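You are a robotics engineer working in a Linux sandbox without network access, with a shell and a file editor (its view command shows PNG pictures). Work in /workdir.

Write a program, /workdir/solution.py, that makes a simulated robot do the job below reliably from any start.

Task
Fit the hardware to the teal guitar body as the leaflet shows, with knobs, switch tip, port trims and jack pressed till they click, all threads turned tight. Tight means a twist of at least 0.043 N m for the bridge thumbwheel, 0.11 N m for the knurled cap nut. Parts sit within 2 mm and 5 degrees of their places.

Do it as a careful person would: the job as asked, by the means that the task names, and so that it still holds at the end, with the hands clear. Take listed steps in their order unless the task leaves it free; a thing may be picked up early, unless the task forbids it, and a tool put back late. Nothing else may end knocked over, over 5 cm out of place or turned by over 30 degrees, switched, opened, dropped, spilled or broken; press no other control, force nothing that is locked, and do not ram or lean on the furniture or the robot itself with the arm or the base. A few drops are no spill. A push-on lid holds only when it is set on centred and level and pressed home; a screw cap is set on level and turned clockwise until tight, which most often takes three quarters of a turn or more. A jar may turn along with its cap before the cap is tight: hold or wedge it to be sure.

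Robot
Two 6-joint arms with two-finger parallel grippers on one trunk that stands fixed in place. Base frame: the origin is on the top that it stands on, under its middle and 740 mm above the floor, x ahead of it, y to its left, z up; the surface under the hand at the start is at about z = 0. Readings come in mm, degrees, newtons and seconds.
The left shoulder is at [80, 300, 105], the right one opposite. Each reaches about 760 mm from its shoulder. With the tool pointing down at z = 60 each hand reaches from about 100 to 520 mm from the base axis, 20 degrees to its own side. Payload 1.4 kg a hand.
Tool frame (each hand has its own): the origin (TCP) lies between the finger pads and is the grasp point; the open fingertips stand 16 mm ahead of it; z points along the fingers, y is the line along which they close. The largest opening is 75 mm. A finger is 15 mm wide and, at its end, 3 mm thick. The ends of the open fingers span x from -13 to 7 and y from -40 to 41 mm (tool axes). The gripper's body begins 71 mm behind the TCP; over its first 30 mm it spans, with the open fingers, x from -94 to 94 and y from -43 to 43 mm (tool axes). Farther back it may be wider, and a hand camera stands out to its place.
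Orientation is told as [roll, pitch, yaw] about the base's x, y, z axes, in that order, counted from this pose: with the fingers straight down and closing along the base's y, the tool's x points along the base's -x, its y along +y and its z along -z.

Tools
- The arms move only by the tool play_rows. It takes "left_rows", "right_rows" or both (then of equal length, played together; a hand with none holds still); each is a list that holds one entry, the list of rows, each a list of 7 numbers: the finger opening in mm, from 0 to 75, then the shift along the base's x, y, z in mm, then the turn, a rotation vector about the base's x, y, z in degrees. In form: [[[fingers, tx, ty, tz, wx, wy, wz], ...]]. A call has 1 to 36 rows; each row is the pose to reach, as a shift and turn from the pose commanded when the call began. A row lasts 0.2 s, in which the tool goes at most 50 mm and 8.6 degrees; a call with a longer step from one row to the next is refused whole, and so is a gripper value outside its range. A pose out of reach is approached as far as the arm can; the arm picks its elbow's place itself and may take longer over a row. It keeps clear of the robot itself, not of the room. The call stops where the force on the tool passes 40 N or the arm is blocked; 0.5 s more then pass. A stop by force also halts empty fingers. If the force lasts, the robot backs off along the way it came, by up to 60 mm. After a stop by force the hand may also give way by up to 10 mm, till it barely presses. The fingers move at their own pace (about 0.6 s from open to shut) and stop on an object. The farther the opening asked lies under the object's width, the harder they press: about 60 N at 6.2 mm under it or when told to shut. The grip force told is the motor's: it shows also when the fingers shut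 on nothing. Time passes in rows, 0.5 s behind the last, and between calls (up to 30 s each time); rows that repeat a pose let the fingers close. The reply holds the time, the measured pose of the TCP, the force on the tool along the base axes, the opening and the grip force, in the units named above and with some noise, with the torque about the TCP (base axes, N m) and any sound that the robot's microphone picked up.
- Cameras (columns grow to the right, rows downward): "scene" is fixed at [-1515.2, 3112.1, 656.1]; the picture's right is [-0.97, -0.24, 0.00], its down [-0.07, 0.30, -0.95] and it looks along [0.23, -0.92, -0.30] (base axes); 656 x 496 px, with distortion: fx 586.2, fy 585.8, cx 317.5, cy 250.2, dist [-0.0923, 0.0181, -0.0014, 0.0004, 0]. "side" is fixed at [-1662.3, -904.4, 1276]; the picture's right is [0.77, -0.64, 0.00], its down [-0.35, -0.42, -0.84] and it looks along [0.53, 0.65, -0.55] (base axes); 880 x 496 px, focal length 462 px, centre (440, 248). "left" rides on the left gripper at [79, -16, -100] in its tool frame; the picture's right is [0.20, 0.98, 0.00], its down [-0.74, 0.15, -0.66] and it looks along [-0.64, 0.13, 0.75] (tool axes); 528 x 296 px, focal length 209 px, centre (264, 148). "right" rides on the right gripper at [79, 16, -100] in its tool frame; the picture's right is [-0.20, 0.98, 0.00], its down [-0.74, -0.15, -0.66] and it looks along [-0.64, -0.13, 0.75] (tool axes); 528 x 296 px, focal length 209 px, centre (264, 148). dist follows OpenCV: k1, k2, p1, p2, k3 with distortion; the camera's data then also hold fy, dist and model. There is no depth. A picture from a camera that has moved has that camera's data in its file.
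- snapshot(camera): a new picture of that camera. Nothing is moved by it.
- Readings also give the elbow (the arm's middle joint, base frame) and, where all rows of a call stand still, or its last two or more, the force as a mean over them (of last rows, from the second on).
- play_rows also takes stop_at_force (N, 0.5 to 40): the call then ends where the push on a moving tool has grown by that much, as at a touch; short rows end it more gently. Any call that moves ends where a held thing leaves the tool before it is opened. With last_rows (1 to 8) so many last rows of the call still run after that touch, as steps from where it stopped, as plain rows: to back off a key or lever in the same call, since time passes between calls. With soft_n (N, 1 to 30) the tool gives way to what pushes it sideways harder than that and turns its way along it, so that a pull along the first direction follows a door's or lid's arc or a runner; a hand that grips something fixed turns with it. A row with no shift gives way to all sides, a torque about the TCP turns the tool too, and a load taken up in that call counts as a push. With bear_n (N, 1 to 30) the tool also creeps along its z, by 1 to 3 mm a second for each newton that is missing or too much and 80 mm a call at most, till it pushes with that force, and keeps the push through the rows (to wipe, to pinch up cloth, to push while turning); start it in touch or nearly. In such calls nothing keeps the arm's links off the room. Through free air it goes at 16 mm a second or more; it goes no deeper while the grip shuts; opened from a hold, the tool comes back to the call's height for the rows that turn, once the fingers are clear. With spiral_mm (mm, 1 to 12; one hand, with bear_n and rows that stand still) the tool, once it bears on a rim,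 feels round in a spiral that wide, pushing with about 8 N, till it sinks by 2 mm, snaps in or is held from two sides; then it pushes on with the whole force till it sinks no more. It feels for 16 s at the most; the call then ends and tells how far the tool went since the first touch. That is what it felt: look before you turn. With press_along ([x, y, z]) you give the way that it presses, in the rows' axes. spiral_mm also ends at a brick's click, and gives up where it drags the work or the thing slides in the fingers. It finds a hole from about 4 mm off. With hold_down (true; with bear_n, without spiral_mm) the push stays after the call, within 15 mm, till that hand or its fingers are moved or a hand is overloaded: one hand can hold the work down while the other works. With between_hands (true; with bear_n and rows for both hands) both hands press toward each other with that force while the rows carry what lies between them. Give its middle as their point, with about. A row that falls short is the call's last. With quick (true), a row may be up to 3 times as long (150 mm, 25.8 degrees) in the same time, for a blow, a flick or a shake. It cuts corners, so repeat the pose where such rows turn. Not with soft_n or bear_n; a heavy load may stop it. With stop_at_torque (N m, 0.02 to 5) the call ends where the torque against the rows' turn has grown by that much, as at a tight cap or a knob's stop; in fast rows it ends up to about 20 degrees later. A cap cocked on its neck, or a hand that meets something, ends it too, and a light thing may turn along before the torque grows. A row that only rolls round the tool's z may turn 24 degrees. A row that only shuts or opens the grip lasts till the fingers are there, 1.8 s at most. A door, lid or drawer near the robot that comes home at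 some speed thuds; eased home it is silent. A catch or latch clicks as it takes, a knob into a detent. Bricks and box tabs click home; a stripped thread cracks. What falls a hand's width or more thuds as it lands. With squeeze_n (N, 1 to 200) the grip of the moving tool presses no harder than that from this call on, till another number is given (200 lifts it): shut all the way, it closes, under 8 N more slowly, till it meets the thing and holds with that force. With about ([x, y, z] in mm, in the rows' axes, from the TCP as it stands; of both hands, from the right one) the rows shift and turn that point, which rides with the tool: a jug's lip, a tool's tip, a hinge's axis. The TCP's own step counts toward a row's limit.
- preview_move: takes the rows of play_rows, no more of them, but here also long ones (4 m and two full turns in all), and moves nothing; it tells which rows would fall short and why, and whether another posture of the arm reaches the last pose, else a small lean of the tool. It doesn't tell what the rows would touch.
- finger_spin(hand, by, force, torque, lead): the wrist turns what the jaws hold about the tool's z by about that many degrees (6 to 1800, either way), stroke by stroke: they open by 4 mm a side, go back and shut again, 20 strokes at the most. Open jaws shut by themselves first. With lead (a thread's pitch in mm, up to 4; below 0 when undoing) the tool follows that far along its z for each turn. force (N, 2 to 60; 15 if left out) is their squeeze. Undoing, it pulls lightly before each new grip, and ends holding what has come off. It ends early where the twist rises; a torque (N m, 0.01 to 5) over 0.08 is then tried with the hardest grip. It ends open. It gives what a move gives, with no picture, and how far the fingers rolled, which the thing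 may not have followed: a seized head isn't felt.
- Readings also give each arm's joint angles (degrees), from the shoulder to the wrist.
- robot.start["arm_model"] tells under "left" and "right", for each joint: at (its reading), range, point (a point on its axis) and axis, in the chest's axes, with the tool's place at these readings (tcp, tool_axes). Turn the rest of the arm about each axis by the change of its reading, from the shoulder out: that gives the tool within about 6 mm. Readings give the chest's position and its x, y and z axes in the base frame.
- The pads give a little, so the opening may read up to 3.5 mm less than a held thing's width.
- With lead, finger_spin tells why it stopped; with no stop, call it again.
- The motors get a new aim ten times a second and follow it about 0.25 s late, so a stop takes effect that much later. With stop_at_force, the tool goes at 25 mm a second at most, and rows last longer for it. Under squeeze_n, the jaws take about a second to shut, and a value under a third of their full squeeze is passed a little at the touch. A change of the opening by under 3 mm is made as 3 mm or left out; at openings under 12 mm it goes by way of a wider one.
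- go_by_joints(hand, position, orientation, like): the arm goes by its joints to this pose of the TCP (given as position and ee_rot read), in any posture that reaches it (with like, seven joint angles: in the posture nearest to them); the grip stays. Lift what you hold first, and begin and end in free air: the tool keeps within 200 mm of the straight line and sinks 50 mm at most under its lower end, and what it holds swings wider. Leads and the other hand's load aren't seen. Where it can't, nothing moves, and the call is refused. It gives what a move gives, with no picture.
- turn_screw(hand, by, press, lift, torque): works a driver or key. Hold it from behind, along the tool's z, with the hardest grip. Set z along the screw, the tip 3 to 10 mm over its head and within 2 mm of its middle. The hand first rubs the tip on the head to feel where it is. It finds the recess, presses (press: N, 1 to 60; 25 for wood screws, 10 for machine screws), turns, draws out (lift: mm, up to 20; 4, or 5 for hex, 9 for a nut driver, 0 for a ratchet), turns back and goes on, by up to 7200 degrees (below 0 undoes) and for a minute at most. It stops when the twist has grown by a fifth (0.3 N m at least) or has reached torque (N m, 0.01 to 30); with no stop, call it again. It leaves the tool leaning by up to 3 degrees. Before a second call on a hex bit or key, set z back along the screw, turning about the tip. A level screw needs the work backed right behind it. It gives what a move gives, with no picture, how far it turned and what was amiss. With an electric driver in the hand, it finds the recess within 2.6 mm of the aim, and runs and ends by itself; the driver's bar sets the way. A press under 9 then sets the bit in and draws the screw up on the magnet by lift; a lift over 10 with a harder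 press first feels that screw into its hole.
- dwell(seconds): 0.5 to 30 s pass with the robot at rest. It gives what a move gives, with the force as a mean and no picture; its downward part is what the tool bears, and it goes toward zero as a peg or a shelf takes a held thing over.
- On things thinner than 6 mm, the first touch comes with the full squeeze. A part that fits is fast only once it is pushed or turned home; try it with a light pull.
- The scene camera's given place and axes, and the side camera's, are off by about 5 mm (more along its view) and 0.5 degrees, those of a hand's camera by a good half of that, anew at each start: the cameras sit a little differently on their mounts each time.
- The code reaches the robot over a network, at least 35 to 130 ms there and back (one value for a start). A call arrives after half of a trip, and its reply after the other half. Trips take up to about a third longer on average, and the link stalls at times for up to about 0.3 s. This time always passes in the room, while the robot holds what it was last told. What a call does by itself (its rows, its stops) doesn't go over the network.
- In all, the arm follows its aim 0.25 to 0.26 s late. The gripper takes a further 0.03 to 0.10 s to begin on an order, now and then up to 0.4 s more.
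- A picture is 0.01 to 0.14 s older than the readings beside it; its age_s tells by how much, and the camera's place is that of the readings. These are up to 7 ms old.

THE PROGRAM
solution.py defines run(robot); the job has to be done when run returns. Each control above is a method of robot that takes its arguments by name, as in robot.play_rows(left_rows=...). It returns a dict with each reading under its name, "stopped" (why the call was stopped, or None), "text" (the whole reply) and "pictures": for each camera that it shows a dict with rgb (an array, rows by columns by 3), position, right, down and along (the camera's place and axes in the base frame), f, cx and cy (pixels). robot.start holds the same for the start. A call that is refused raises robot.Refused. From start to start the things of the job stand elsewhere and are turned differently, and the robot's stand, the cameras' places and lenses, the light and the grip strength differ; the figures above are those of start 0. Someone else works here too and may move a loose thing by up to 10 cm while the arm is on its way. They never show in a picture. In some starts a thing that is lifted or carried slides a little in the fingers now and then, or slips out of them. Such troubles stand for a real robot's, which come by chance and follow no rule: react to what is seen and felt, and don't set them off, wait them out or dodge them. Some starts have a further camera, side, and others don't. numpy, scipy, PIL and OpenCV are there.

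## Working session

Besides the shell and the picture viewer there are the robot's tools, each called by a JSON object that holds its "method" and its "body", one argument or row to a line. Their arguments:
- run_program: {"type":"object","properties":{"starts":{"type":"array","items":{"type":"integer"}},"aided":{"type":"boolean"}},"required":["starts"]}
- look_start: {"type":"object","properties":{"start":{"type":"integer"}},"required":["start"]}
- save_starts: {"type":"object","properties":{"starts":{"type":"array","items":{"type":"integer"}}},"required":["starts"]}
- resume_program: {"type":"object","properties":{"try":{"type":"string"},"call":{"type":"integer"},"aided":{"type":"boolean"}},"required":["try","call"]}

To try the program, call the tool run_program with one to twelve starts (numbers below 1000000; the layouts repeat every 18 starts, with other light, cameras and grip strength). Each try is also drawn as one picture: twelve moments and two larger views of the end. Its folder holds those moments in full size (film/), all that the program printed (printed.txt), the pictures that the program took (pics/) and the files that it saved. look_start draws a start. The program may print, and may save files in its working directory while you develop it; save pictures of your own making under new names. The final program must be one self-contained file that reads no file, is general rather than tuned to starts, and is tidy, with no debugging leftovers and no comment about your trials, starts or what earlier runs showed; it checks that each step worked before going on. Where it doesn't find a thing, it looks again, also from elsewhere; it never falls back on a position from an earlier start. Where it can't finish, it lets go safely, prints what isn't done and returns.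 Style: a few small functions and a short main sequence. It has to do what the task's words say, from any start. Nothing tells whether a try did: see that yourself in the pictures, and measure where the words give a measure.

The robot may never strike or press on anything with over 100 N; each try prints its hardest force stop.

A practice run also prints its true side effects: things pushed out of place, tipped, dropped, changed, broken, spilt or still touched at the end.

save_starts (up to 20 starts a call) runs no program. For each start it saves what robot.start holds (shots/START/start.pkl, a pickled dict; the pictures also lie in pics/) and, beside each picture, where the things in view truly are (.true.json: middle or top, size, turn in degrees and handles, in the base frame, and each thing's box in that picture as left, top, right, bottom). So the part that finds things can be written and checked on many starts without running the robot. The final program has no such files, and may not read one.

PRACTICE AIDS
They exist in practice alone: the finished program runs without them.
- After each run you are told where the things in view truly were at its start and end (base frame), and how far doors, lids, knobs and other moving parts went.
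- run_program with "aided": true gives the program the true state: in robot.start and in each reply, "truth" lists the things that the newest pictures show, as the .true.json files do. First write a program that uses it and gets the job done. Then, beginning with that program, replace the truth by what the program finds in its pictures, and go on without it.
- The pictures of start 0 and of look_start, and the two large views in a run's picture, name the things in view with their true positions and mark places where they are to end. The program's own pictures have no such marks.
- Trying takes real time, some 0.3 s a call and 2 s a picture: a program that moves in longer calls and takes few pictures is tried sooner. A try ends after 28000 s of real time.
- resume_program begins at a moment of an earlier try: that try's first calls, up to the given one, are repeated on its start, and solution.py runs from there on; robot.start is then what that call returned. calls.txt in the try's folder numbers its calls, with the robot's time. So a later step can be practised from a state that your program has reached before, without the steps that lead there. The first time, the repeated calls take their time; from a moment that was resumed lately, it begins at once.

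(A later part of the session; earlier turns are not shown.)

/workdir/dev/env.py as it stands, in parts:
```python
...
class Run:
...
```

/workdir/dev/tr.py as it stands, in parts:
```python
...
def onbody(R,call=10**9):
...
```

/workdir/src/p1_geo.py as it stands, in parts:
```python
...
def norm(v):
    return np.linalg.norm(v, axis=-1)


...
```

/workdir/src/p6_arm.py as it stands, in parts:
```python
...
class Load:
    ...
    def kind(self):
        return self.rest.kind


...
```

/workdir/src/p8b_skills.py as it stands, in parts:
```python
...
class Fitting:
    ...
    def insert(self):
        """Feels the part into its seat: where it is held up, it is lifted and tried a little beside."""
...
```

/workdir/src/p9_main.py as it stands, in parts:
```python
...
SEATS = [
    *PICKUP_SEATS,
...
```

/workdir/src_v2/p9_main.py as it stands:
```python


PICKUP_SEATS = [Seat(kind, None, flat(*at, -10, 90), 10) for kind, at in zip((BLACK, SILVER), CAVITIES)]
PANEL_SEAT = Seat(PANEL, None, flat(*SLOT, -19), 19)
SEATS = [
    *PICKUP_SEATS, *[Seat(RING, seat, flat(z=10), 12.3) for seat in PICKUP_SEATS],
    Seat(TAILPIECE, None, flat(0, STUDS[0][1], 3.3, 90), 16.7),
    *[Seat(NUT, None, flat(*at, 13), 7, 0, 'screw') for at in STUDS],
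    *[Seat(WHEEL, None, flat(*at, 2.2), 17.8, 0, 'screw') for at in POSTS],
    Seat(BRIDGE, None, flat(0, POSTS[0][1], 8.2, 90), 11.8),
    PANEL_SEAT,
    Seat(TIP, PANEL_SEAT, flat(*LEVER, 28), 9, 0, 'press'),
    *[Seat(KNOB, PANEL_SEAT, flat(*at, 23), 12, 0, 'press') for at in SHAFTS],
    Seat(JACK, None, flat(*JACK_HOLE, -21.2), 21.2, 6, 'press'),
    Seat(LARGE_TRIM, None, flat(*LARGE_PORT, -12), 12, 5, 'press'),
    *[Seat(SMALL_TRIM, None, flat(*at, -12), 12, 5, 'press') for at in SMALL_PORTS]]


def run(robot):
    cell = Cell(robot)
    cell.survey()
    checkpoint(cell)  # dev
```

```bash
cd /workdir; cat src/p8b_skills.py src/p9_main.py
```

```text
# ------------------------------------------------------------------------------------ looking closely

def see_load(arm, view):
    """Learns from a picture how the part sits in the fingers; once that was felt, only a clear slip counts."""
    model, frame = [(arm.load.kind.shape, arm.part)], arm.tool @ flat(z=10)
    firm = (0.01,) * 6 if arm.load.felt else (1.5, 0.4, 0.15, 0.3, 0.3, 0.5)
    match = fit(view, model, frame, firm, (3, 2, 1.5, 1.5))
    note('load', arm.load.felt, match.support, match.count, twist(inv(frame) @ match.move @ frame))  # dev
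    slides = 0.3, [flat(z=-drop) for drop in (0, 4)]
    swings = 6, [frame @ pose(turn=(0, angle, 0)) @ inv(frame) for angle in (0, 8, -8)]
    for swing, starts in (slides, swings) if arm.load.kind.radius > 12 else (slides,):
        slip = max((fit(view, model, frame, (3, 0.4, 3, swing / 8, swing, swing / 8), (6, 4, 3, 2, 1.5), start)
                    for start in starts), key=lambda slip: slip.support)
        if slip.support > max(1.15 * match.support + 0.04, 0.4):
            note('SLIP', match.support, slip.support, twist(inv(frame) @ slip.move @ frame))  # dev
            match, arm.load.felt = slip, False
    if match.support > 0.3:
        arm.load.hold = inv(arm.tool) @ match.move @ arm.part


def locate(cell, view, thing):
    """Finds how a mounted part lies in the play of its seat."""
    over = [other for other in cell.scene.group(thing.place) if other.kind is not BODY and other.pose[2, 3] > thing.pose[2, 3] + 1]
    match = fit(view.behind(model_of(over)), model_of([thing]), thing.pose, (0.7, 0.7, 0.01, 0.01, 0.01, 0.7), (3, 2, 1.5, 1.5))
    note('locate', thing.kind.name, match.support, match.count, step_to(thing.pose, match.move @ thing.pose))  # dev
    if match.support > 0.35 and match.count > 40:
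        thing.offset = inv(thing.place.pose) @ match.move @ thing.pose


def focus(cell, arm, thing, point):
    """Looks closely at a thing; from then on the arm's poses near a point count from what the picture shows."""
    for again in (False, True):
        view = cell.look(arm)[0] if again else arm.view()
        own = cell.scene.without(view, thing.place)
        if arm.load:
            see_load(arm, view)
            own = own.behind([(arm.load.kind.shape, arm.part)])
        spread = (1.5, 1.5, 1, 0.2, 0.2, 0.3) if thing.rest is None else (3, 3, 0.4, 0.12, 0.12, 1)
        match = fit(own, model_of(cell.scene.group(thing.place)), flat(*point), spread, (5, 3, 2, 1.5))
        note('focus', match.support, match.count, step_to(flat(*point), match.move @ flat(*point)))  # dev
        if match.support > 0.35:
            arm.correction = inv(match.move) @ arm.correction
            own.camera = view.camera = arm.camera
            dump(cell, arm, view)  # dev
            return own
    raise Trouble(f'the {thing.kind.name} is not where it was')


# ------------------------------------------------------------------------------------ handling

SQUEEZE = 60


def approach(cell, arm, thing, stance, gap):
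    """Brings the empty hand to just above a thing; stance is the tool's pose on it, in the thing's frame."""
    def above(height):
        return arm.gauge.frames(arm.above(arm.gauge.joints_for(thing.pose @ stance), height))[-1, 0]

    arm.opening, planned = gap, thing.pose
    top = carry(planned, thing.kind.points)[:, 2].max() + 5 - carry(planned @ stance, finger_points(0))[:, 2].min()
    cell.travel(arm, arm.gauge.joints_for(above(top + 38))[0])
    _, seen = cell.look(arm)
    if thing.rest and not (thing.place in seen and thing in cell.scene.things):
        cell.scene.remove(cell.scene.group(thing.place))
        raise Trouble(f'the {thing.kind.name} is gone')
    if norm(step_to(planned, thing.pose)[:3]) > 8:
        raise Trouble(f'the {thing.kind.name} was moved')
    if thing.rest and min(arm.clearances(cell.terrain(arm), arm.gauge.joints_for(thing.pose @ stance), gap - 4)[:2]) < -2.5:
        raise Trouble(f'something is in the way of the {thing.kind.name}')
    arm.check(arm.reach(above(top)))
    focus(cell, arm, thing, thing.pose[:3, 3])
    arm.settle(above(top), 1.3)


def grasp(arm, kind, width):
    arm.grip(0, squeeze_n=SQUEEZE)
    note('gripped', arm.gap, width, arm.force)  # dev
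    if not width - 4 < arm.gap < width + 1.5:
        raise Trouble(f'the fingers did not close well on the {kind.name}')


def pick(cell, plan):
    arm, thing, stance, load = plan.arm, plan.thing, plan.stance, plan.load
    approach(cell, arm, thing, stance, plan.gap)
    arm.check(arm.reach(thing.pose @ stance, 5))
    arm.settle(thing.pose @ stance, 1, 2)
    note('at grasp', step_to(arm.tool, thing.pose @ stance))  # dev
    hold = inv(arm.tool) @ thing.pose @ stance @ load.hold
    hold[1, 3] = load.hold[1, 3]
    cell.scene.remove([thing])
    grasp(arm, thing.kind, load.width)
    cell.scene.take(thing)
    arm.load = Load(load.rest, hold, load.width)
    arm.lift(45)


def release(arm):
    load, arm.load = arm.load, None
    arm.grip(opened(load.width, 9), squeeze_n=200)


def put_down(cell, arm, target):
    rest = arm.load.rest
    cell.travel(arm, arm.above(arm.gauge.joints_for(target @ inv(arm.load.hold)), 40))
    see_load(arm, cell.look(arm)[0])
    arm.check(arm.reach(flat(z=4) @ target @ inv(arm.load.hold)))
    arm.rise(arm.push(12) - 1)
    level = arm.part @ inv(rest.pose)
    note('put down', level[:3, 3], tilt_of(level), arm.force)  # dev
    release(arm)
    cell.scene.things += things_at(rest, flat(*level[:2, 3], 0, yaw_of(level)))
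    arm.lift(50)


def free_hand(cell, arm):
    """After a mishap: puts aside what the hand still holds, and takes it up and away."""
    if arm.load and arm.gap < arm.load.width - 4:
        arm.load = None
    elif not arm.load and arm.opening == 0 and arm.gap > 3:
        arm.grip(opened(arm.gap, 9), squeeze_n=200)
    for _ in range(3):
        with suppress(Trouble):
            if arm not in cell.parked and min(arm.clearances(cell.terrain(arm), arm.joints, arm.gap)[:2]) < 25:
                arm.lift(35)
            if arm.load:
                put_down(cell, arm, plan_aside(cell, arm))
            return
    if arm.load:
        release(arm)


def inspect(cell, arm, thing):
    """Looks at a mounted part from where the hand is; tells whether it shows, and is down in its seat."""
    view = focus(cell, arm, cell.body, thing.pose[:3, 3])
    match = fit(view, model_of([thing]), thing.pose, (0.5, 0.5, 4, 4, 4, 0.7), (7, 5, 3, 2, 1.5))
    high = np.max(carry(match.move @ thing.pose, thing.kind.points)[:, 2] - carry(thing.pose, thing.kind.points)[:, 2])
    note('INSPECT', thing.kind.name, match.support, match.count, high, step_to(thing.pose, match.move @ thing.pose))  # dev
    if high < 2.5:
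        locate(cell, view, thing)
    return match.support > 0.3 and high < 3.5


def tap(cell, thing, most):
    """Presses on a mounted part with the shut fingers; gives the arm."""
    top = thing.pose @ flat(z=thing.kind.height)
    arm, tool = plan_tap(cell, top)
    stance = inv(thing.pose) @ flat(z=8) @ tool
    note('TAP', thing.kind.name, arm.name, 180 - tilt_of(tool))  # dev
    approach(cell, arm, thing, stance, 0)
    arm.settle(flat(z=3) @ thing.pose @ stance, 0.8, 2)
    arm.rise(arm.push(16) - 1)
    arm.press(top[:3, 3], most)
    arm.lift(30)
    return arm


# ------------------------------------------------------------------------------------ fitting

@dataclass(eq=False)
class Seat:
    """Where a part goes on its host, and by which sort of fitting.

    In mm above that, it meets the host at entry, is surely in below inside, and is let go at release.
    """
    kind: Kind
    host: 'Seat'
    offset: np.ndarray
    entry: float
    inside: float
    fitting: type
    release: float = 0


class Fitting:
    """The work on a part that only has to rest in its seat; offset is the seat as that part has to be turned."""

    def __init__(self, cell, arm, seat, host, offset):
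        self.cell, self.arm, self.seat, self.host, self.offset = cell, arm, seat, host, offset
        self.rim, self.lag, self.tries, self.thing = seat.entry, 0, iter(range(16)), None
        self.clicks = cell.clicks

    @property
    def goal(self):
        return self.host.pose @ self.offset

    @property
    def height(self):
        return self.arm.part[2, 3] - self.goal[2, 3]

    @property
    def to_go(self):
        """The height of the part above its seat, counted from where the rim was felt."""
        return self.height - self.rim + self.seat.entry

    @property
    def clicked(self):
        return self.cell.clicks > self.clicks

    def tool_at(self, shift):
        return pose(shift) @ self.goal @ inv(self.arm.load.hold)

    def focus(self):
        view = focus(self.cell, self.arm, self.host, self.goal[:3, 3])
        if self.host.kind is not BODY:
            locate(self.cell, view, self.host)

    def arrive(self):
        arm = self.arm
        self.cell.travel(arm, arm.above(arm.gauge.joints_for(self.tool_at((0, 0, self.seat.entry))), 30))
        self.cell.look(arm)
        self.focus()

    def lower(self, aside, start, floor):
        """Lines the part up at a height, by pictures, and lowers it lightly till it is held up."""
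        for _ in range(2):
            self.arm.settle(self.tool_at((*aside, start)), 0.6, 2)
            self.focus()
            miss = step_to(self.arm.tool, self.tool_at((*aside, start)))
            note('line', miss)  # dev
            if norm(miss * (1, 1, 0.2, 0.5, 0.5, 0.7)) < 0.45:
                break
        else:
            self.arm.settle(self.tool_at((*aside, start)), 0.45, 1)
        self.lag = self.arm.push(self.height - floor)
        self.focus()

    def ease(self, height):
        """Takes the command back to this height above where the part is."""
        self.arm.rise(self.lag + height)
        self.lag = max(-height, 0)

    def feel_rim(self):
        """Rests the part beside its seat: the rim's height shows how far from the camera the part is."""
        arm, kind = self.arm, self.seat.kind
        across = (arm.tool[:2, 1] if kind.turns == ROUND else self.goal[:2, 0])
        self.lower(across / norm(across) * min(4.3, 0.62 * kind.points[:, 0].max()), self.seat.entry + 6, self.seat.entry - 6)
        error, ray = self.height - self.seat.entry, arm.part[:3, 3] - arm.camera[:3, 3]
        ray /= norm(ray)
        note('PROBE', kind.name, error, ray, step_to(self.goal, arm.part), arm.force)  # dev
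        if abs(error) < 5:
            arm.load.hold = inv(arm.tool) @ pose(-error * ray * ray[2] / (ray[2] ** 2 + 0.035)) @ arm.part
            self.rim = self.height
        arm.load.felt = True
        self.ease(self.seat.entry + 3 - self.height)

    def wiggle(self, size):
        """Rocks a part that hangs halfway in, under a light push, so that it slides off what holds it up."""
        self.ease(-1.8)
        before, phase = self.height, np.linspace(0, 2 * np.pi, 31)[1:]
        sway = size * np.c_[np.sin(5 * phase), np.sin(2 * phase), np.zeros(30)] @ self.goal[:3, :3].T
        self.arm.check(self.arm.play(np.c_[sway, np.zeros((30, 2)), 0.3 * size * np.sin(3 * phase)]))
        self.lag = self.arm.push(self.height - self.seat.release + 3, self.lag + self.height - before)
        self.focus()
        note('WIGGLE', size, before, self.height, step_to(self.goal, self.arm.part))  # dev

    def insert(self):
        """Feels the part into its seat: where it is held up, it is lifted and tried a little beside."""
        arm, seat = self.arm, self.seat
        for count in self.tries:
            if count:
                self.ease(self.rim + 3 - self.height)
            if count % 5 == 0 or not arm.load.felt:
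                self.feel_rim()
            radius, angle = 0.5 * np.sqrt(max(count - 1, 0)), 2.4 * (count - 2)
            aside = carry(flat(yaw=yaw_of(arm.camera)), (0.7 * radius * np.sin(angle), radius * np.cos(angle), 0))[:2]
            self.lower(aside, self.rim + 3, seat.release - 3)
            note('TRY', seat.kind.name, count, aside, step_to(self.goal, arm.part), self.rim, arm.force)  # dev
            for size in (3, 5):
                if seat.inside <= self.to_go < seat.entry - 3 and not self.clicked:
                    self.wiggle(size)
            if self.to_go < seat.inside or self.clicked:
                return
        raise Trouble(f'the {seat.kind.name} did not go in')

    def set_in(self):
        self.insert()
        self.ease(-1)

    def let_go(self):
        """Leaves the part in its seat, as a thing on the body."""
        kind, level = self.seat.kind, BODY_TOP - self.goal[2, 3]
        self.thing = Thing(kind, self.host.place, inv(self.host.place.pose) @ self.goal, None,
                           sunk(kind.shape, level) if level > 0 else kind.shape)
        release(self.arm)
        self.cell.scene.things.append(self.thing)
        self.cell.fitted[self.seat] = self.thing
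        self.arm.lift(32)

    def secure(self):
        """Makes sure of the part once it is let go; tells whether that is confirmed."""
        if inspect(self.cell, self.arm, self.thing):
            return True
        self.cell.look_at(self.arm, near(self.thing.pose, 50))
        if not inspect(self.cell, self.arm, self.thing):
            self.arm = tap(self.cell, self.thing, 10)
        return inspect(self.cell, self.arm, self.thing)


class PushFit(Fitting):
    """A part that clicks home: it is pressed in the grip where the fingers have room for that, else with their tips."""

    def set_in(self):
        super().set_in()
        while not (self.seat.release or self.clicked):
            self.arm.press(self.arm.part[:3, 3], 22)
            self.lag = 0
            self.focus()
            note('PRESSED', self.to_go, self.clicked)  # dev
            if self.clicked or self.to_go < 3.5:
                break
            super().set_in()

    def secure(self):
        for most in (27, 32):
            inspect(self.cell, self.arm, self.thing)
            if self.clicked:
                return True
            self.arm = tap(self.cell, self.thing, most)
        return inspect(self.cell, self.arm, self.thing) or self.clicked


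class Thread(Fitting):
    """A nut: so many turns take it down its thread of 1 mm pitch, and it is ended with this twist."""
    NUTS = {NUT: (6.2, 0.155), WHEEL: (3, 0.1)}
    turned = 0

    def set_in(self):
        """Sets the nut on and gives it a first turn, as far as the arm has room."""
        self.insert()
        self.ease(-2)
        arm, axis = self.arm, flat(*self.goal[:3, 3])
        tools = np.array([axis @ flat(yaw=-angle) @ inv(axis) @ arm.tool for angle in range(0, 121, STRIDE)])
        joints = arm.gauge.joints_for(inv(arm.correction) @ tools)
        fingers, palm, _ = arm.clearances(self.cell.terrain(arm), joints, arm.load.width + 9, loaded=False)
        count = np.argmin(np.r_[(arm.gauge.room(joints) > 4) & (fingers > -1.5) & (palm > 5), False])
        if count > 2:
            arm.check(arm.pass_through(tools[1:count]))
            self.turned = (count - 1) * STRIDE / 360

    def secure(self):
        """Turns the nut down, stroke by stroke, till it resists twice in a row."""
        cell, thing, (turns, torque) = self.cell, self.thing, self.NUTS[self.seat.kind]
        arm, tools = plan_stroke(cell, thing)
        note('RANGE', arm.name, self.turned * 360, len(tools) * STRIDE, 180 - tilt_of(tools[0]))  # dev
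        tools, width, reached, tight = inv(thing.pose) @ tools, thing.kind.grips[0].width, 0, 0
        approach(cell, arm, thing, flat(z=turns) @ tools[0], opened(width, 9))
        for _ in range(int(2 * turns * 360 / STRIDE / len(tools)) + 4):
            stroke = flat(z=max(turns - self.turned, 0)) @ thing.pose @ tools
            if reached > 1:
                arm.check(arm.pass_through(stroke[reached - 1::-1]))
            arm.settle(stroke[0], 0.9, 3)
            grasp(arm, thing.kind, width)
            free = arm.moment[2]
            stopped = arm.pass_through(stroke[1:], stop_at_torque=torque)['stopped']
            reached = np.argmin(norm(twist(inv(stroke) @ arm.tool)))
            self.turned += reached * STRIDE / 360
            tight = (tight + 1) * (self.turned > 0.7 * turns and bool(stopped or arm.moment[2] - free > torque))
            note('STROKE', self.turned * 360, free, arm.moment[2], arm.gap, arm.force, stopped, tight)  # dev
            arm.grip(opened(width, 9))
            if tight == 2:
                break
        arm.lift(32)
        inspect(cell, arm, thing)
        return tight == 2


def fetch(cell, seat, host, lost):
    """Plans the next move of a part for a seat; where none is known, it is sought, first where it was lost."""
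    if not cell.scene.loose(seat.kind):
        cell.search(seat.kind, lost)
    goal = flat(z=seat.release) @ host.pose @ seat.offset
    plans = [plan_move(cell, thing, goal, seat.entry - seat.release + 16) for thing in cell.scene.loose(seat.kind)]
    plan = min(plans, key=lambda plan: plan.cost + 200 * ramp(plan.thing.place.merit, 0.3, 0.1))
    note('PLAN', seat.kind.name, plan.arm.name, plan.cost, plan.direct, 180 - tilt_of(plan.thing.pose @ plan.stance), 180 - tilt_of(plan.target @ inv(plan.load.hold)), plan.thing.pose[:2, 3], plan.gap)  # dev
    if plan.cost >= NO_WAY:
        raise Trouble(f'the {seat.kind.name} is out of reach')
    return plan


def recover(cell, seat, trouble):
    print(f'{seat.kind.name}: {trouble}')
    for arm in cell.arms:
        free_hand(cell, arm)


def bring(cell, seat):
    """Brings a part to its seat, trying again after a mishap; gives the fitting."""
    host, lost = cell.fitted.get(seat.host, cell.body), cell.body.pose
    for _ in range(12):
        plan, fitting = fetch(cell, seat, host, lost), None
        try:
            pick(cell, plan)
            if plan.direct:
                fitting = seat.fitting(cell, plan.arm, seat, host, flat(z=-seat.release) @ inv(host.pose) @ plan.target)
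                fitting.arrive()
                fitting.set_in()
                fitting.let_go()
            else:
                put_down(cell, plan.arm, plan.target)
        except Trouble as trouble:
            lost = plan.arm.tool
            recover(cell, seat, trouble)
        if seat in cell.fitted:
            return fitting
    raise Trouble(f'the {seat.kind.name} could not be fitted')


def fit_part(cell, seat):
    """Fits a part; tells whether it is confirmed to be fast."""
    fitting = bring(cell, seat)
    for _ in range(3):
        try:
            return fitting.secure()
        except Trouble as trouble:
            recover(cell, seat, trouble)
    return False


# ------------------------------------------------------------------------------------ the job

PICKUP_SEATS = [Seat(kind, None, flat(*at, -10, 90), 10, 2.5, Fitting) for kind, at in zip((BLACK, SILVER), CAVITIES)]
PANEL_SEAT = Seat(PANEL, None, flat(*SLOT, -18), 18, 2.5, Fitting)
SEATS = [
    *PICKUP_SEATS,
    *[Seat(RING, seat, flat(z=10), seat.kind.height - 10, 2.5, Fitting) for seat in PICKUP_SEATS],
    Seat(TAILPIECE, None, flat(0, STUDS[0][1], 3.3, 90), 16.7, 2.5, Fitting),
    *[Seat(NUT, None, flat(*at, 11.2), 8.8, 7.4, Thread) for at in STUDS],
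    *[Seat(WHEEL, None, flat(*at, 2.2), 17.8, 5.5, Thread) for at in POSTS],
    Seat(BRIDGE, None, flat(0, POSTS[0][1], 7.8, 90), 12.2, 2.5, Fitting),
    PANEL_SEAT,
    Seat(TIP, PANEL_SEAT, flat(*LEVER, 28), 9, 6.3, PushFit),
    *[Seat(KNOB, PANEL_SEAT, flat(*at, 22.3), 12.4, 9.4, PushFit) for at in SHAFTS],
    Seat(JACK, None, flat(*JACK_HOLE, -21), 21, 14, PushFit, 6),
    Seat(LARGE_TRIM, None, flat(*LARGE_PORT, -12), 12, 9, PushFit, 5),
    *[Seat(SMALL_TRIM, None, flat(*at, -12), 12, 9, PushFit, 5) for at in SMALL_PORTS]]


def run(robot):
    cell, unsure = Cell(robot), []
    try:
        cell.survey()
        for seat in SEATS:
            if not fit_part(cell, seat):
                unsure.append(seat.kind.name)
    except Trouble as trouble:
        print(f'Stopped: {trouble}.')
    for arm in cell.arms:
        free_hand(cell, arm)
        with suppress(Trouble):
            cell.park(arm)
    undone = [seat.kind.name for seat in SEATS if seat not in cell.fitted]
    print(f"Not fitted: {', '.join(undone) or 'nothing'}. Fitted but not confirmed: {', '.join(unsure) or 'nothing'}.")
```

```bash
cd /workdir; cat dev/wrap.py dev/x1.py dev/env.py dev/ed.py build.py; ls dev; ls runs | tail -30; ls runs/018_start24; nproc
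```

```text
# ======== development wrapper
import pickle as _pk, time as _time, os as _os, traceback as _tb, zlib as _zl
_LOG, _TXT, _DUMPS, _T0 = [], [], [], _time.time()
_STATE = dict(base=0, resume=RESUME_FILE)


def _fmt(v):
    if isinstance(v, np.ndarray): return '[' + ' '.join(_fmt(x) for x in v) + ']'
    if isinstance(v, (float, np.floating)): return '%.2f' % v if abs(v) < 10 else '%.1f' % v
    if isinstance(v, (tuple, list)): return '(' + ' '.join(_fmt(x) for x in v) + ')'
    return str(v)


def note(*a):
    _TXT.append('%d %s' % (_STATE['base'] + len(_LOG) - 1, ' '.join(map(_fmt, a))))


def dump(cell, arm, view, **more):
    things = [(t.kind.name, t.pose, t.rest is not None, None if t.shape is None else min(p.points[:, 2].min() for p in t.shape)) for t in cell.scene.things]
    _DUMPS.append(dict(call=_STATE['base'] + len(_LOG) - 1, arm=arm.name, camera=view.camera, tool=arm.tool, gap=arm.gap, things=things, joints=arm.joints,
                       load=arm.load and (arm.load.kind.name, arm.load.hold), **more))


class _Pick(_pk.Pickler):
    def persistent_id(self, o):
        if isinstance(o, _Robot) or o is _STATE.get('robot'): return ('robot',)
        if isinstance(o, Kind): return ('kind', o.name)
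        if isinstance(o, Seat): return ('seat', SEATS.index(o))
        if isinstance(o, Rest): return ('rest', RESTS.index(o))
        if isinstance(o, type) and o.__name__ in _OWN: return ('class', o.__name__)
        if isinstance(o, dict) and o is _STATE.get('outlooks'): return ('outlooks',)


class _Unpick(_pk.Unpickler):
    def persistent_load(self, p):
        if p[0] == 'robot': return _STATE['robot']
        if p[0] == 'kind': return next(k for k in globals().values() if isinstance(k, Kind) and k.name == p[1])
        if p[0] == 'seat': return SEATS[p[1]]
        if p[0] == 'rest': return RESTS[p[1]]
        if p[0] == 'class': return globals()[p[1]]


_OWN = [k for k, v in list(globals().items()) if isinstance(v, type) and v.__module__ == Trouble.__module__]


def checkpoint(cell, name=''):
    n = _STATE['base'] + len(_LOG) - 1
    _STATE['outlooks'] = cell.outlooks
    note('CHECKPOINT', name, 'real %.0f' % (_time.time() - _T0), 'cpu %.0f' % _time.process_time())
    with open('ck%04d.pkl' % n, 'wb') as f: _Pick(f).dump(cell)


def restore(path, robot):
    _STATE['robot'] = robot
    import io
    cell = _Unpick(io.BytesIO(path) if isinstance(path, bytes) else open(path, 'rb')).load()
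    if robot is not None:
        robot.start = dict(robot.start, pictures={n: dict(rgb=np.zeros((296, 528, 3), np.uint8), f=209, cx=264, cy=148) for n in SHOULDERS})
        cell.outlooks = {a: outlooks(a) for a in cell.arms}
    return cell


class _Robot:
    def __init__(self, robot):
        self._robot, self.start, self.Refused = robot, robot.start, robot.Refused
        self._keep('start', {}, robot.start)

    def _keep(self, name, k, r):
        r = dict(r); r['pictures'] = {c: {a: b for a, b in p.items() if a != 'rgb'} for c, p in r.get('pictures', {}).items()}
        _LOG.append((name, k, r))
        extra = [l for l in r.get('text', '').split('\n') if name != 'start' and name != 'snapshot' and not l.startswith(('time', 'left_', 'right_', 'chest', 'head pan')) and 'joints allow' not in l]
        if extra: note('TEXT', name, ' | '.join(extra)[:400])

    def __getattr__(self, name):
        def call(**k):
            r = getattr(self._robot, name)(**k)
            self._keep(name, k, r)
            return r
        return call


_run = run


def run(robot):
    import builtins
    def _print(*a):
        note('PRINT', *a); builtins.print(*a)
    globals()['print'] = _print
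    try:
        robot = _STATE['robot'] = _Robot(robot)
        if _STATE['resume']:
            _STATE['base'] = RESUME_CALL
            resumed(restore(_STATE['resume'], robot))
        else:
            (globals().get('trial') or _run)(robot)
    except BaseException:
        builtins.print(_tb.format_exc()[-700:]); note(_tb.format_exc())
    finally:
        note('END real %.0f cpu %.0f' % (_time.time() - _T0, _time.process_time()))
        _pk.dump((_STATE['base'], _LOG, _DUMPS), open('log.pkl', 'wb'))
        open('log.txt', 'w').write('\n'.join(_TXT) + '\n')
def trial(robot):
    cell = Cell(robot)
    cell.survey()
    checkpoint(cell, 'survey')
    resumed(cell)


def resumed(cell):
    for k, seat in enumerate(SEATS):
        if seat in cell.fitted or seat.host and seat.host not in cell.fitted: continue
        try:
            if not fit_part(cell, seat): print('unconfirmed', seat.kind.name)
        except Trouble as t:
            print('FAILED', t)
            for arm in cell.arms:
                if arm.load:
                    arm.lift(40); cell.park(arm); release(arm)
        checkpoint(cell, seat.kind.name)
    arm = cell.arms[0]
    for _ in range(2): cell.look_at(arm, near(cell.body.pose, 130))
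    for arm in cell.arms: cell.park(arm)
"""offline environment: execs the sources with the dev wrapper"""
import sys,glob,pickle,os,time
sys.path.insert(0,'/workdir/dev')
for _f in sorted(glob.glob('/workdir/src/p*.py')): exec(compile(open(_f).read(),_f,'exec'))
RESUME_FILE,RESUME_CALL=None,0
exec(compile(open('/workdir/dev/wrap.py').read(),'/workdir/dev/wrap.py','exec'))
from util import mont
import builtins
np.set_printoptions(precision=2,suppress=True,linewidth=220)
KINDS={k.name:k for k in list(globals().values()) if isinstance(k,Kind)}
TXT=_TXT
def rundir(run): return sorted(glob.glob(f'/workdir/runs/{run}*' if '_' not in run else f'/workdir/runs/{run}'))[0]
class Run:
    def __init__(s,run):
        s.dir=rundir(run); s.base,s.log,s.dumps=pickle.load(open(s.dir+'/log.pkl','rb'))
    def reply(s,call): return s.log[call-s.base][2]
    def picture(s,call,cam=None):
        r=s.reply(call); cam=cam or list(r['pictures'])[0]; p=dict(r['pictures'][cam])
        if not hasattr(s,'files'):
            fs=sorted(glob.glob(f'{s.dir}/pics/*_left.png')+glob.glob(f'{s.dir}/pics/*_right.png'),key=lambda f:int(os.path.basename(f).split('_')[0]))
            s.files=dict(zip([i+s.base for i,l in enumerate(s.log) if l[0]=='snapshot'][::-1],fs[::-1]))
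        f=[s.files.get(call,f'{s.dir}/pics/000_{cam}.png')]
        p['rgb']=np.ascontiguousarray(cv2.imread(f[0])[:,:,::-1]); return p
    def dump(s,call): return [d for d in s.dumps if d['call']==call][-1]
    def view(s,d):
        v=View(s.picture(d['call']),d['camera']).behind([(hand_shape(d['gap']),d['tool'])],2); v.balance(np.array([4.75,0,0])); return v
    def model(s,d):
        m=[(KINDS[n].shape if lv is None else sunk(KINDS[n].shape,lv),T) for n,T,_,lv in sorted(d['things'],key=lambda t:t[0]=='guitar body' or -t[1][2,3]-KINDS[t[0]].height)]
        return ([(KINDS[d['load'][0]].shape,d['tool']@d['load'][1])] if d['load'] else [])+m
    def cell(s,call=None):
        f=sorted(glob.glob(s.dir+'/ck*.pkl'))[-1] if call is None else f'{s.dir}/ck{call:04d}.pkl'
        return restore(f,None)
class Fake:
    """ideal kinematic robot; pictures from a given run's start"""
    class Refused(Exception): pass
    def __init__(s,start): s.start=start; s.r=dict(start)
    def play_rows(s,**k):
        for h in SHOULDERS:
            if h+'_rows' in k:
                T0=read_pose(s.r,h); last=T0; assert len(k[h+'_rows'][0])<=36
                for row in k[h+'_rows'][0]:
                    T=stepped(T0,np.array(row[1:])); d=step_to(last,T); last=T
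                    assert norm(d[:3])<50 and norm(d[3:])<8.6,d
                s.r=dict(s.r); s.r[h+'_position']=T[:3,3]; s.r[h+'_ee_rot']=Rotation.from_matrix((T@inv(DOWN))[:3,:3]).as_euler('xyz',degrees=True); s.r[h+'_finger_gap']=row[0]
        s.r['stopped']=None; return s.r
    def snapshot(s,camera): return s.start
class Replay:
    class Refused(Exception): pass
    def __init__(s,R,at=None):
        s.R=R; s.i=R.base if at is None else at
        s.start=dict(R.reply(s.i)); s.start['pictures']={c:R.picture(s.i,c) for c in s.start['pictures'] if c in SHOULDERS}
        _STATE['base']=s.i; _LOG[:]=[None]
    def __getattr__(s,name):
        def call(**k):
            s.i+=1; _LOG.append(None)
            if s.i-s.R.base>=len(s.R.log): raise EOFError
            n,kk,r=s.R.log[s.i-s.R.base]; assert n==name,(s.i,n,name)
            r=dict(r); r['pictures']={c:s.R.picture(s.i,c) for c in r['pictures']}; return r
        return call
def overlay(view,model,centre=None,half=40,size=300,scale=1,gamma=1):
    im=(255*(np.clip(view.rgb,0,255)/255)**gamma).astype(np.uint8)
    if centre is None: x0,y0,x1,y1=0,0,im.shape[1],im.shape[0]
    else:
        c=view.project(np.array(centre,float)); hp=max(int(half*view.f/max(view.depth(centre),30)),6); scale=size/(2*hp)
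        x0,y0=int(c[0])-hp,int(c[1])-hp;x1,y1=x0+2*hp,y0+2*hp
    M=np.array([[scale,0,-(x0-0.5)*scale-0.5],[0,scale,-(y0-0.5)*scale-0.5]])
    out=cv2.warpAffine(im,M,(int(round((x1-x0)*scale)),int(round((y1-y0)*scale))),flags=cv2.INTER_CUBIC)
    if model:
        P,px,N,t=view.edges(model,spacing=max(5/scale,0.8))
        for (u,v),tt in zip(px,t): cv2.circle(out,(int((u-x0)*scale*8-4),int((v-y0)*scale*8-4)),5,[(255,0,255),(255,0,0),(0,255,0),(0,128,255),(255,255,0),(0,255,255)][tt],-1,cv2.LINE_AA,3)
    return out
SHORT={'open black pickup':'black pickup','covered silver pickup':'silver pickup','pickup ring':'pickup ring','gold bridge':'bridge','silver tailpiece':'tailpiece','control panel':'control panel','black knob':'knob','bridge thumbwheel':'thumbwheel','knurled cap nut':'cap nut','amber switch tip':'switch tip','jack socket':'jack','large port trim':'large port trim','small port trim':'small port trim','teal guitar body':'guitar body','peg board':'peg board'}
def truth_of(R,upto=10**9):
    out=[]
    for i,(n,k,r) in enumerate(R.log[:upto]):
        for t in r.get('truth') or []:
            if t['name'] in SHORT and 'centre' in t and not any(u['k']==SHORT[t['name']] and norm(np.subtract(u['centre'],t['centre']))<6 for u in out): out.append(dict(t,k=SHORT[t['name']]))
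    return out
def reprocess(R,upto=10**9,each=None):
    rp=Replay(R); cell=Cell(rp); TXT.clear()
    for i,(n,k,r) in enumerate(R.log[:upto]):
        if n=='play_rows':
            for a in cell.arms:
                if a.name+'_rows' in k:
                    T0=a.reading
                    for row in k[a.name+'_rows'][0][:-2]: a.went_by(solve_joints(inv(a.gauge.shoulder)@stepped(T0,np.array(row[1:]))))
                    a.take(r)
        if n=='snapshot':
            a=[a for a in cell.arms if a.name==k['camera']][0]; rp.i=i-1; _LOG[:]=[None]*i
            v,seen=cell.look(a)
            if each: each(i,cell,a,v)
    return cell
def compare(cell,truth):
    P=[];Q=[];out=[]
    def mid(t): return carry(t.pose,(8,-10.5,0) if t.kind is BODY else (0,0,t.kind.height/2))[:2]
    for t in cell.scene.things:
        c=[u for u in truth if u['k']==t.kind.name and norm(mid(t)-u['centre'][:2])<45]
        if c: u=min(c,key=lambda u:norm(mid(t)-u['centre'][:2])); P.append(mid(t));Q.append(u['centre'][:2]);out.append(u)
        else: print('   FALSE',t.kind.name,mid(t))
    print('   missing',[(u['k'],u['centre'][:2]) for u in truth if not any(u is o for o in out)])
    P,Q=np.array(P),np.array(Q); A=cv2.estimateAffinePartial2D(P,Q,method=cv2.LMEDS)[0]; s=np.hypot(A[0,0],A[0,1]); e=norm(P@A[:,:2].T+A[:,2]-Q)
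    print('   found',len(P),'of',len(truth),'shift',(Q-P).mean(0),'scale %.4f yaw %.2f'%(s,np.degrees(np.arctan2(A[1,0],A[0,0]))),'err med %.1f max %.1f'%(np.median(e),e.max()),out[e.argmax()]['k'])
__all__=[k for k in globals() if not k.startswith("__")]
def replay_from(run,ck,hook=None):
    """restores a checkpoint and replays the logged replies through resumed()-like code"""
    R=Run(run); rp=Replay(R,ck); cell=restore(f'{R.dir}/ck{ck:04d}.pkl',rp); _STATE['base']=ck; _LOG[:]=[None]
    return R,rp,cell
__all__=[k for k in globals() if not k.startswith("__")]
def sub(path, old, new, count=1):
    path='/workdir/src/'+path if not path.startswith('/') else path
    s=open(path).read(); assert s.count(old)>=1,(path,old); open(path,'w').write(s.replace(old,new,count))
def between(path, a, b, new):
    path='/workdir/src/'+path
    s=open(path).read(); i=s.index(a); j=s.index(b,i) if b else len(s); open(path,'w').write(s[:i]+new+s[j:])
"""build.py final | dev [extra.py] [run:call]"""
import sys,glob,os
parts=sorted(glob.glob('/workdir/src/p*.py'))
src=''.join(open(f).read() for f in parts)
if sys.argv[1]=='final':
    src=''.join(l for l in src.splitlines(True) if not l.rstrip().endswith('# dev'))
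else:
    res='RESUME_FILE, RESUME_CALL = None, 0\n'
    for a in sys.argv[2:]:
        if a.endswith('.py'): src+='\n\n'+open(a).read()
        else:
            r,c=a.split(':'); f=glob.glob(f'/workdir/runs/{r}*/ck{int(c):04d}.pkl')[0]
            import base64,zlib
            res='import base64, zlib\nRESUME_FILE, RESUME_CALL = zlib.decompress(base64.b85decode(%r)), %d\n'%(base64.b85encode(zlib.compress(open(f,'rb').read(),9)),int(c))
    src+='\n'+res+open('/workdir/dev/wrap.py').read()
compile(src,'solution.py','exec')
open('/workdir/solution.py','w').write(src); print(len(src.splitlines()),'lines',len(src),'bytes')
ba0.py
ba1.py
ba2.py
ba3.py
bias.py
crops.py
dry.py
e1.py
e2.py
e3.py
e4.py
e5.py
ed.py
env.py
he.py
kin0.py
lab.py
layouts.py
lg.py
p1_geo.py
p2_vision.py
p3_shapes.py
p4_gauge.py
plan18.py
sfit.py
shapefit.py
slips.py
st.py
t1.py
t10.py
t11.py
t12.py
t13.py
t14.py
t15.py
t16.py
t17.py
t18.py
t19.py
t2.py
t20.py
t21.py
t22.py
t23.py
t24.py
t25.py
t26.py
t27.py
t28.py
t29.py
t3.py
t30.py
t31.py
t32.py
t33.py
t34.py
t35.py
t4.py
t5.py
t6.py
t7.py
t8.py
t9.py
t_ba.py
t_ba2.py
t_body.py
t_cal.py
t_cal2.py
t_fing.py
t_fing2.py
t_fingers.py
t_parts0.py
t_parts1.py
t_parts2.py
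t_parts3.py
t_parts4.py
t_parts5.py
tr.py
util.py
v.py
wh.py
wrap.py
x1.py
x2.py
x3.py
x4.py
x5.py
z.py
016_start13
016_start17
016_start2
016_start3
016_start4
016_start5
016_start6
016_start7
016_start8
016_start9
017_start10
017_start11
017_start12
017_start14
017_start15
017_start16
018_start18
018_start19
018_start23
018_start24
018_start25
018_start28
018_start29
018_start30
018_start31
018_start32
018_start33
018_start34
019_start0
019_start18
calls.txt
ck0067.pkl
ck0119.pkl
ck0193.pkl
ck0232.pkl
ck0267.pkl
ck0314.pkl
ck0450.pkl
ck0568.pkl
ck0655.pkl
ck0739.pkl
ck0781.pkl
ck0843.pkl
ck0880.pkl
ck1147.pkl
ck1186.pkl
ck1231.pkl
ck1467.pkl
ck1578.pkl
ck1639.pkl
ck1703.pkl
ck1805.pkl
film
film.png
log.pkl
log.txt
pics
printed.txt
solution.py
2
```

```bash
cd /workdir; cat runs/018_start24/printed.txt | cut -c1-400; cat dev/tr.py dev/lg.py dev/wh.py dev/v.py dev/he.py dev/st.py; tail -3 runs/018_start24/calls.txt | cut -c1-300
```

```text
silver pickup: the silver pickup is gone
cap nut: the fingers did not close well on the cap nut
cap nut: the cap nut was moved
bridge: the bridge was moved
switch tip: the switch tip was moved
knob: the knob did not go in
jack: the jack is gone
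jack: the jack is gone
small port trim: the small port trim is gone
FAILED no small port trim was found
"""tr.py RUN [call] : true poses on the body (body frame) at a call, from the latest truth of each"""
import sys; sys.path.insert(0,'/workdir/dev')
from env import *
def onbody(R,call=10**9):
    body=None; seen={}
    for i,(n,k,r) in enumerate(R.log[:call-R.base+1]):
        tr=r.get('truth') or []
        for t in tr:
            if t['name']=='teal guitar body': body=t
        if body is None: continue
        TB=flat(*body['centre'][:2],38,body['yaw']+90)@flat(-6,10.7)
        for t in tr:
            if t['name'] in SHORT and t is not body and 'centre' in t and any(u is body for u in tr):
                p=carry(inv(TB),t['centre'])
                if abs(p[0])<175 and abs(p[1])<190 and -12<p[2]<30:
                    key=[k for k in seen if k[0]==SHORT[t['name']] and norm(np.subtract(k[1:],p[:2]))<12]
                    seen[key[0] if key else (SHORT[t['name']],*p[:2])]=(i+R.base,p,t['yaw']-body['yaw'],t['tilt'])
    return body,seen
if __name__=='__main__':
    R=Run(sys.argv[1]); body,seen=onbody(R,int(sys.argv[2]) if len(sys.argv)>2 else 10**9)
    print(body['centre'],body['yaw'])
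    for k,(c,p,y,t) in seen.items(): print('%5d %-16s'%(c,k[0]),p.round(1),y%360,t)
import sys,glob,re
d=sorted(glob.glob(f'/workdir/runs/{sys.argv[1]}'))[0]; a=int(sys.argv[2]) if len(sys.argv)>2 else -1; b=int(sys.argv[3]) if len(sys.argv)>3 else 10**9
skip=sys.argv[4].split(',') if len(sys.argv)>4 else ['cand','sight','fingers','look','unmatched']
for l in open(d+'/log.txt'):
    l=re.sub(r'(\| )?head pan, tilt: \[.*?\]( \|)?|; the commanded pose.*','',l); w=l.split()
    if w[1:]==['TEXT','play_rows']: continue
    if w and w[0].isdigit():
        if not a<=int(w[0])<=b or (len(w)>1 and w[1] in skip): continue
    print(l.rstrip()[:260])
"""wh.py RUN name from to: true places of a kind over time"""
import sys; sys.path.insert(0,'/workdir/dev')
from env import *
R=Run(sys.argv[1]); last=[]
for i,(n,k,r) in enumerate(R.log):
    if not int(sys.argv[3])<=i+R.base<=int(sys.argv[4]): continue
    for t in r.get('truth') or []:
        if sys.argv[2] in t['name'] and 'centre' in t:
            key=(*t['centre'],t['tilt'])
            if not any(norm(np.subtract(key,l))<(float(sys.argv[5]) if len(sys.argv)>5 else 3) for l in last[-6:]): last.append(key); print(i+R.base,t['name'],t['centre'],t['yaw'],t['tilt'])
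"""v.py RUN calls [half] [size] [gamma] -> tmp/v.png ; crops round the load or the last mounted thing; prints the truth near"""
import sys; sys.path.insert(0,'/workdir/dev')
from env import *
R=Run(sys.argv[1]); half=float(sys.argv[3]) if len(sys.argv)>3 else 55; size=int(sys.argv[4]) if len(sys.argv)>4 else 400; both=len(sys.argv)>5
ims=[]
for c in map(int,sys.argv[2].split(',')):
    d=R.dump(c); v=R.view(d); m=R.model(d)
    name,T=(d['load'][0],d['tool']@d['load'][1]) if d['load'] else [(t[0],t[1]) for t in d['things']][-1]
    ctr=carry(T,(0,0,KINDS[name].height/2))
    if half==0: ims+=[overlay(v,m,scale=size/528)]
    else: ims+=[overlay(v,None,ctr,half,size)]*both+[overlay(v,m,ctr,half,size)]
    tr=[(t['centre'],t['yaw'],t['tilt']) for t in R.reply(c).get('truth',[]) if SHORT.get(t['name'])==name and norm(np.subtract(t['centre'],ctr))<30]
    print(c,name,ctr,tr)
cols=max(1,1600//ims[0].shape[1]); ims+=[ims[0]*0]*(-len(ims)%min(cols,len(ims)))
cv2.imwrite('/workdir/tmp/v.png',np.vstack([np.hstack(ims[k:k+cols]) for k in range(0,len(ims),cols)])[:,:,::-1])
"""he.py RUN from to: held part's estimate against the truth (relative to the body's error)"""
import sys; sys.path.insert(0,'/workdir/dev')
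from env import *
def held(R,a,b):
    body=None
    for i,(n,k,r) in enumerate(R.log):
        c=i+R.base
        for t in r.get('truth') or []:
            if t['name']=='teal guitar body': body=t
        ds=[d for d in R.dumps if d['call']==c and d['load']] if a<=c<=b and n=='snapshot' else []
        if not ds or body is None: continue
        d=ds[-1]; name=d['load'][0]; T=d['tool']@d['load'][1]; TB=[t[1] for t in d['things'] if t[0]=='guitar body'][0]
        TT=flat(*body['centre'][:2],38,body['yaw']+90)@flat(-6,10.7)
        est=carry(inv(TB)@T,(0,0,KINDS[name].height/2))
        tr=[(carry(inv(TT),t['centre']),t['tilt']) for t in r.get('truth',[]) if SHORT.get(t['name'])==name]
        if not tr: continue
        p,tilt=min(tr,key=lambda x:norm(x[0]-est)); yield c,name,est,p,tilt_of(T),tilt,d
if __name__=='__main__':
    R=Run(sys.argv[1])
    for c,name,est,p,a,b,d in held(R,int(sys.argv[2]),int(sys.argv[3])): print(c,name[:6],'err',(est-p).round(1),'tilt %.0f/%d'%(a,b),end=' | ' if c%2 else '\n')
"""st.py RUNPREFIX: stats of tries, probes, inspects, strokes"""
import sys,glob,re,collections
import numpy as np
ds=sorted(glob.glob(f'/workdir/runs/{sys.argv[1]}_start*'),key=lambda d:int(d.split('start')[-1]))
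what=sys.argv[2:] or ['try']
nums=lambda s:[float(x) for x in re.findall(r'-?\d+\.?\d*',s)]
tries=collections.defaultdict(list); probes=collections.defaultdict(list); insp=collections.defaultdict(list)
for d in ds:
    s=d.split('start')[-1]
    for l in open(d+'/log.txt'):
        m=re.match(r'(\d+) (TRY|PROBE|INSPECT) ([a-z ]+?) (-?\d.*)',l)
        if not m: continue
        c,tag,k,v=m[1],m[2],m[3],nums(m[4])
        if tag=='TRY':
            if v[0]==0: tries[k].append([s,c,1])
            else: tries[k][-1][2]=int(v[0])+1
        if tag=='PROBE': probes[k].append(v[0])
        if tag=='INSPECT': insp[k].append((s,c,v[0],v[1],v[2]))
if 'try' in what:
    for k in tries: print('%-16s'%k,' '.join(str(n) if n<4 else f'{n}(s{s}:{c})' for s,c,n in tries[k]))
if 'probe' in what:
    for k in probes: print('%-16s'%k,' '.join('%.1f'%n for n in probes[k]))
if 'insp' in what:
    for k in insp: print('%-16s'%k,' '.join('%.2f/%.1f'%(a,h)+('' if a>0.3 and h<2 else f'(s{s}:{c})') for s,c,a,n,h in insp[k]))
1812 2672.8 s snapshot
1813 2677.1 s play_rows
1814 2680.7 s play_rows
```

```bash
cd /workdir; cat > dev/ev.py <<'E'
"""ev.py RUNPREFIX: last truth of the parts on the body, against their seats (aided runs)"""
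import sys; sys.path.insert(0,'/workdir/dev')
from env import *
from tr import onbody
Z={'black pickup':40,'silver pickup':40,'pickup ring':42,'tailpiece':47,'cap nut':56,'thumbwheel':43,'bridge':52,'control panel':39,'knob':51,'switch tip':56.5,'jack':31,'large port trim':34,'small port trim':34}
def seat_pose(s): return (seat_pose(s.host) if s.host else np.eye(4))@s.offset
for d in sorted(glob.glob(f'/workdir/runs/{sys.argv[1]}_start*'),key=lambda d:int(d.split('start')[-1])):
    R=Run(os.path.basename(d)); body,seen=onbody(R); out=[]
    for s in SEATS:
        T=seat_pose(s); c=[(v[0],v) for k,v in seen.items() if k[0]==s.kind.name and norm(v[1][:2]-T[:2,3])<8]
        if not c: out.append(f'{s.kind.name}: none'); continue
        c,p,y,t=max(c,key=lambda x:x[0])[1]; dz=p[2]+38-Z[s.kind.name]; dx=norm(p[:2]-T[:2,3])
        if abs(dz)>0.9 or dx>2.2 or t>2: out.append(f'{s.kind.name}@{c}: dz {dz:.1f} dxy {dx:.1f} tilt {t}')
    print(os.path.basename(d),len(R.log),'calls',R.log[-1][2].get('time'),'s |','; '.join(out))
E
python3 dev/ev.py 018; python3 dev/st.py 018 try
```

```text
018_start18 1450 calls 2270.9 s | knob: none; small port trim: none
018_start19 1562 calls 2344.8 s | knob: none; jack: none; large port trim: none; small port trim: none; small port trim: none
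018_start23 1533 calls 2316.6 s | switch tip: none; knob: none; knob: none; small port trim@1450: dz 1.0 dxy 0.2 tilt 0; small port trim@1508: dz 1.0 dxy 0.7 tilt 0
018_start24 1815 calls 2680.7 s | small port trim: none
018_start25 1869 calls 2810.9 s | jack: none; small port trim@1841: dz 1.0 dxy 0.3 tilt 0
018_start28 1450 calls 2190.8 s | knob: none; knob: none; knob: none
018_start29 1355 calls 2152.7 s | black pickup: none; silver pickup: none; pickup ring: none; pickup ring: none; tailpiece: none; cap nut: none; cap nut: none; thumbwheel: none; thumbwheel: none; bridge: none; control panel: none; switch tip: none; knob: none; knob: none; knob: none; knob: none; jack: none; large port trim: none; small port trim: none; small port trim: none
018_start30 1640 calls 2326.4 s | knob: none; knob: none; jack: none; small port trim: none
018_start31 1817 calls 2496.7 s | tailpiece@1670: dz -2.0 dxy 0.3 tilt 179; cap nut@1670: dz 1.0 dxy 0.3 tilt 0; cap nut@1665: dz 3.0 dxy 1.2 tilt 0; knob: none; small port trim: none
018_start32 1994 calls 2792.5 s | jack: none; large port trim: none; small port trim: none; small port trim: none
018_start33 1480 calls 2163.3 s | small port trim: none; small port trim@1455: dz 1.0 dxy 1.3 tilt 0
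018_start34 1782 calls 2367.5 s | black pickup: none; silver pickup: none; pickup ring: none; pickup ring: none; tailpiece: none; cap nut: none; cap nut: none; thumbwheel: none; thumbwheel: none; bridge: none; control panel: none; switch tip: none; knob: none; knob: none; knob: none; knob: none; jack: none; large port trim: none; small port trim: none; small port trim: none
black pickup     1 1 1 1 2 1 1 5(s30:116) 2 3 4(s33:103) 2
silver pickup    1 1 1 2 1 1 2 1 1 1 1 3
pickup ring      1 1 1 1 1 1 1 1 1 1 1 1 1 1 1 1 1 1 1 1 1 1 1
tailpiece        2 8(s19:293) 1 1 1 1 1 2 3 1 1 3
cap nut          1 1 1 1 1 1 1 1 1 1 1 1 1 1 1 1 1 1 1 1 1 1 1 2
thumbwheel       1 1 1 1 1 1 1 1 1 1 1 1 1 1 1 1 1 1 1 1 1 1 15(s34:786) 1
bridge           1 1 1 1 1 1 1 1 1 1 1 1
control panel    1 2 1 1 16(s25:907) 1 1 1 1 1 1 2 1
switch tip       1 1 4(s23:970) 1 1 1 1 1 1 4(s32:1000) 4(s33:984) 1
knob             1 1 1 1 1 4(s19:1089) 4(s19:1161) 1 1 1 1 16(s24:909) 1 1 1 7(s24:1279) 3 2 1 1 1 1 2 1 1 1 1 1 1 1 1 16(s30:1111) 1 1 1 1 1 2 1 16(s32:1192) 1 1 1 1 1 1 4(s34:1276) 1 1 1
jack             1 1 1 1 2 1 1 16(s31:1255) 1 1 1 1
large port trim  1 2 1 1 1 1 1 1 1 1 1 1
small port trim  2 3 2 1 1 1 1 2 3 1 1 2 1 1 2 1 8(s31:1697) 16(s32:1673) 1 1 1 1 2 2
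```

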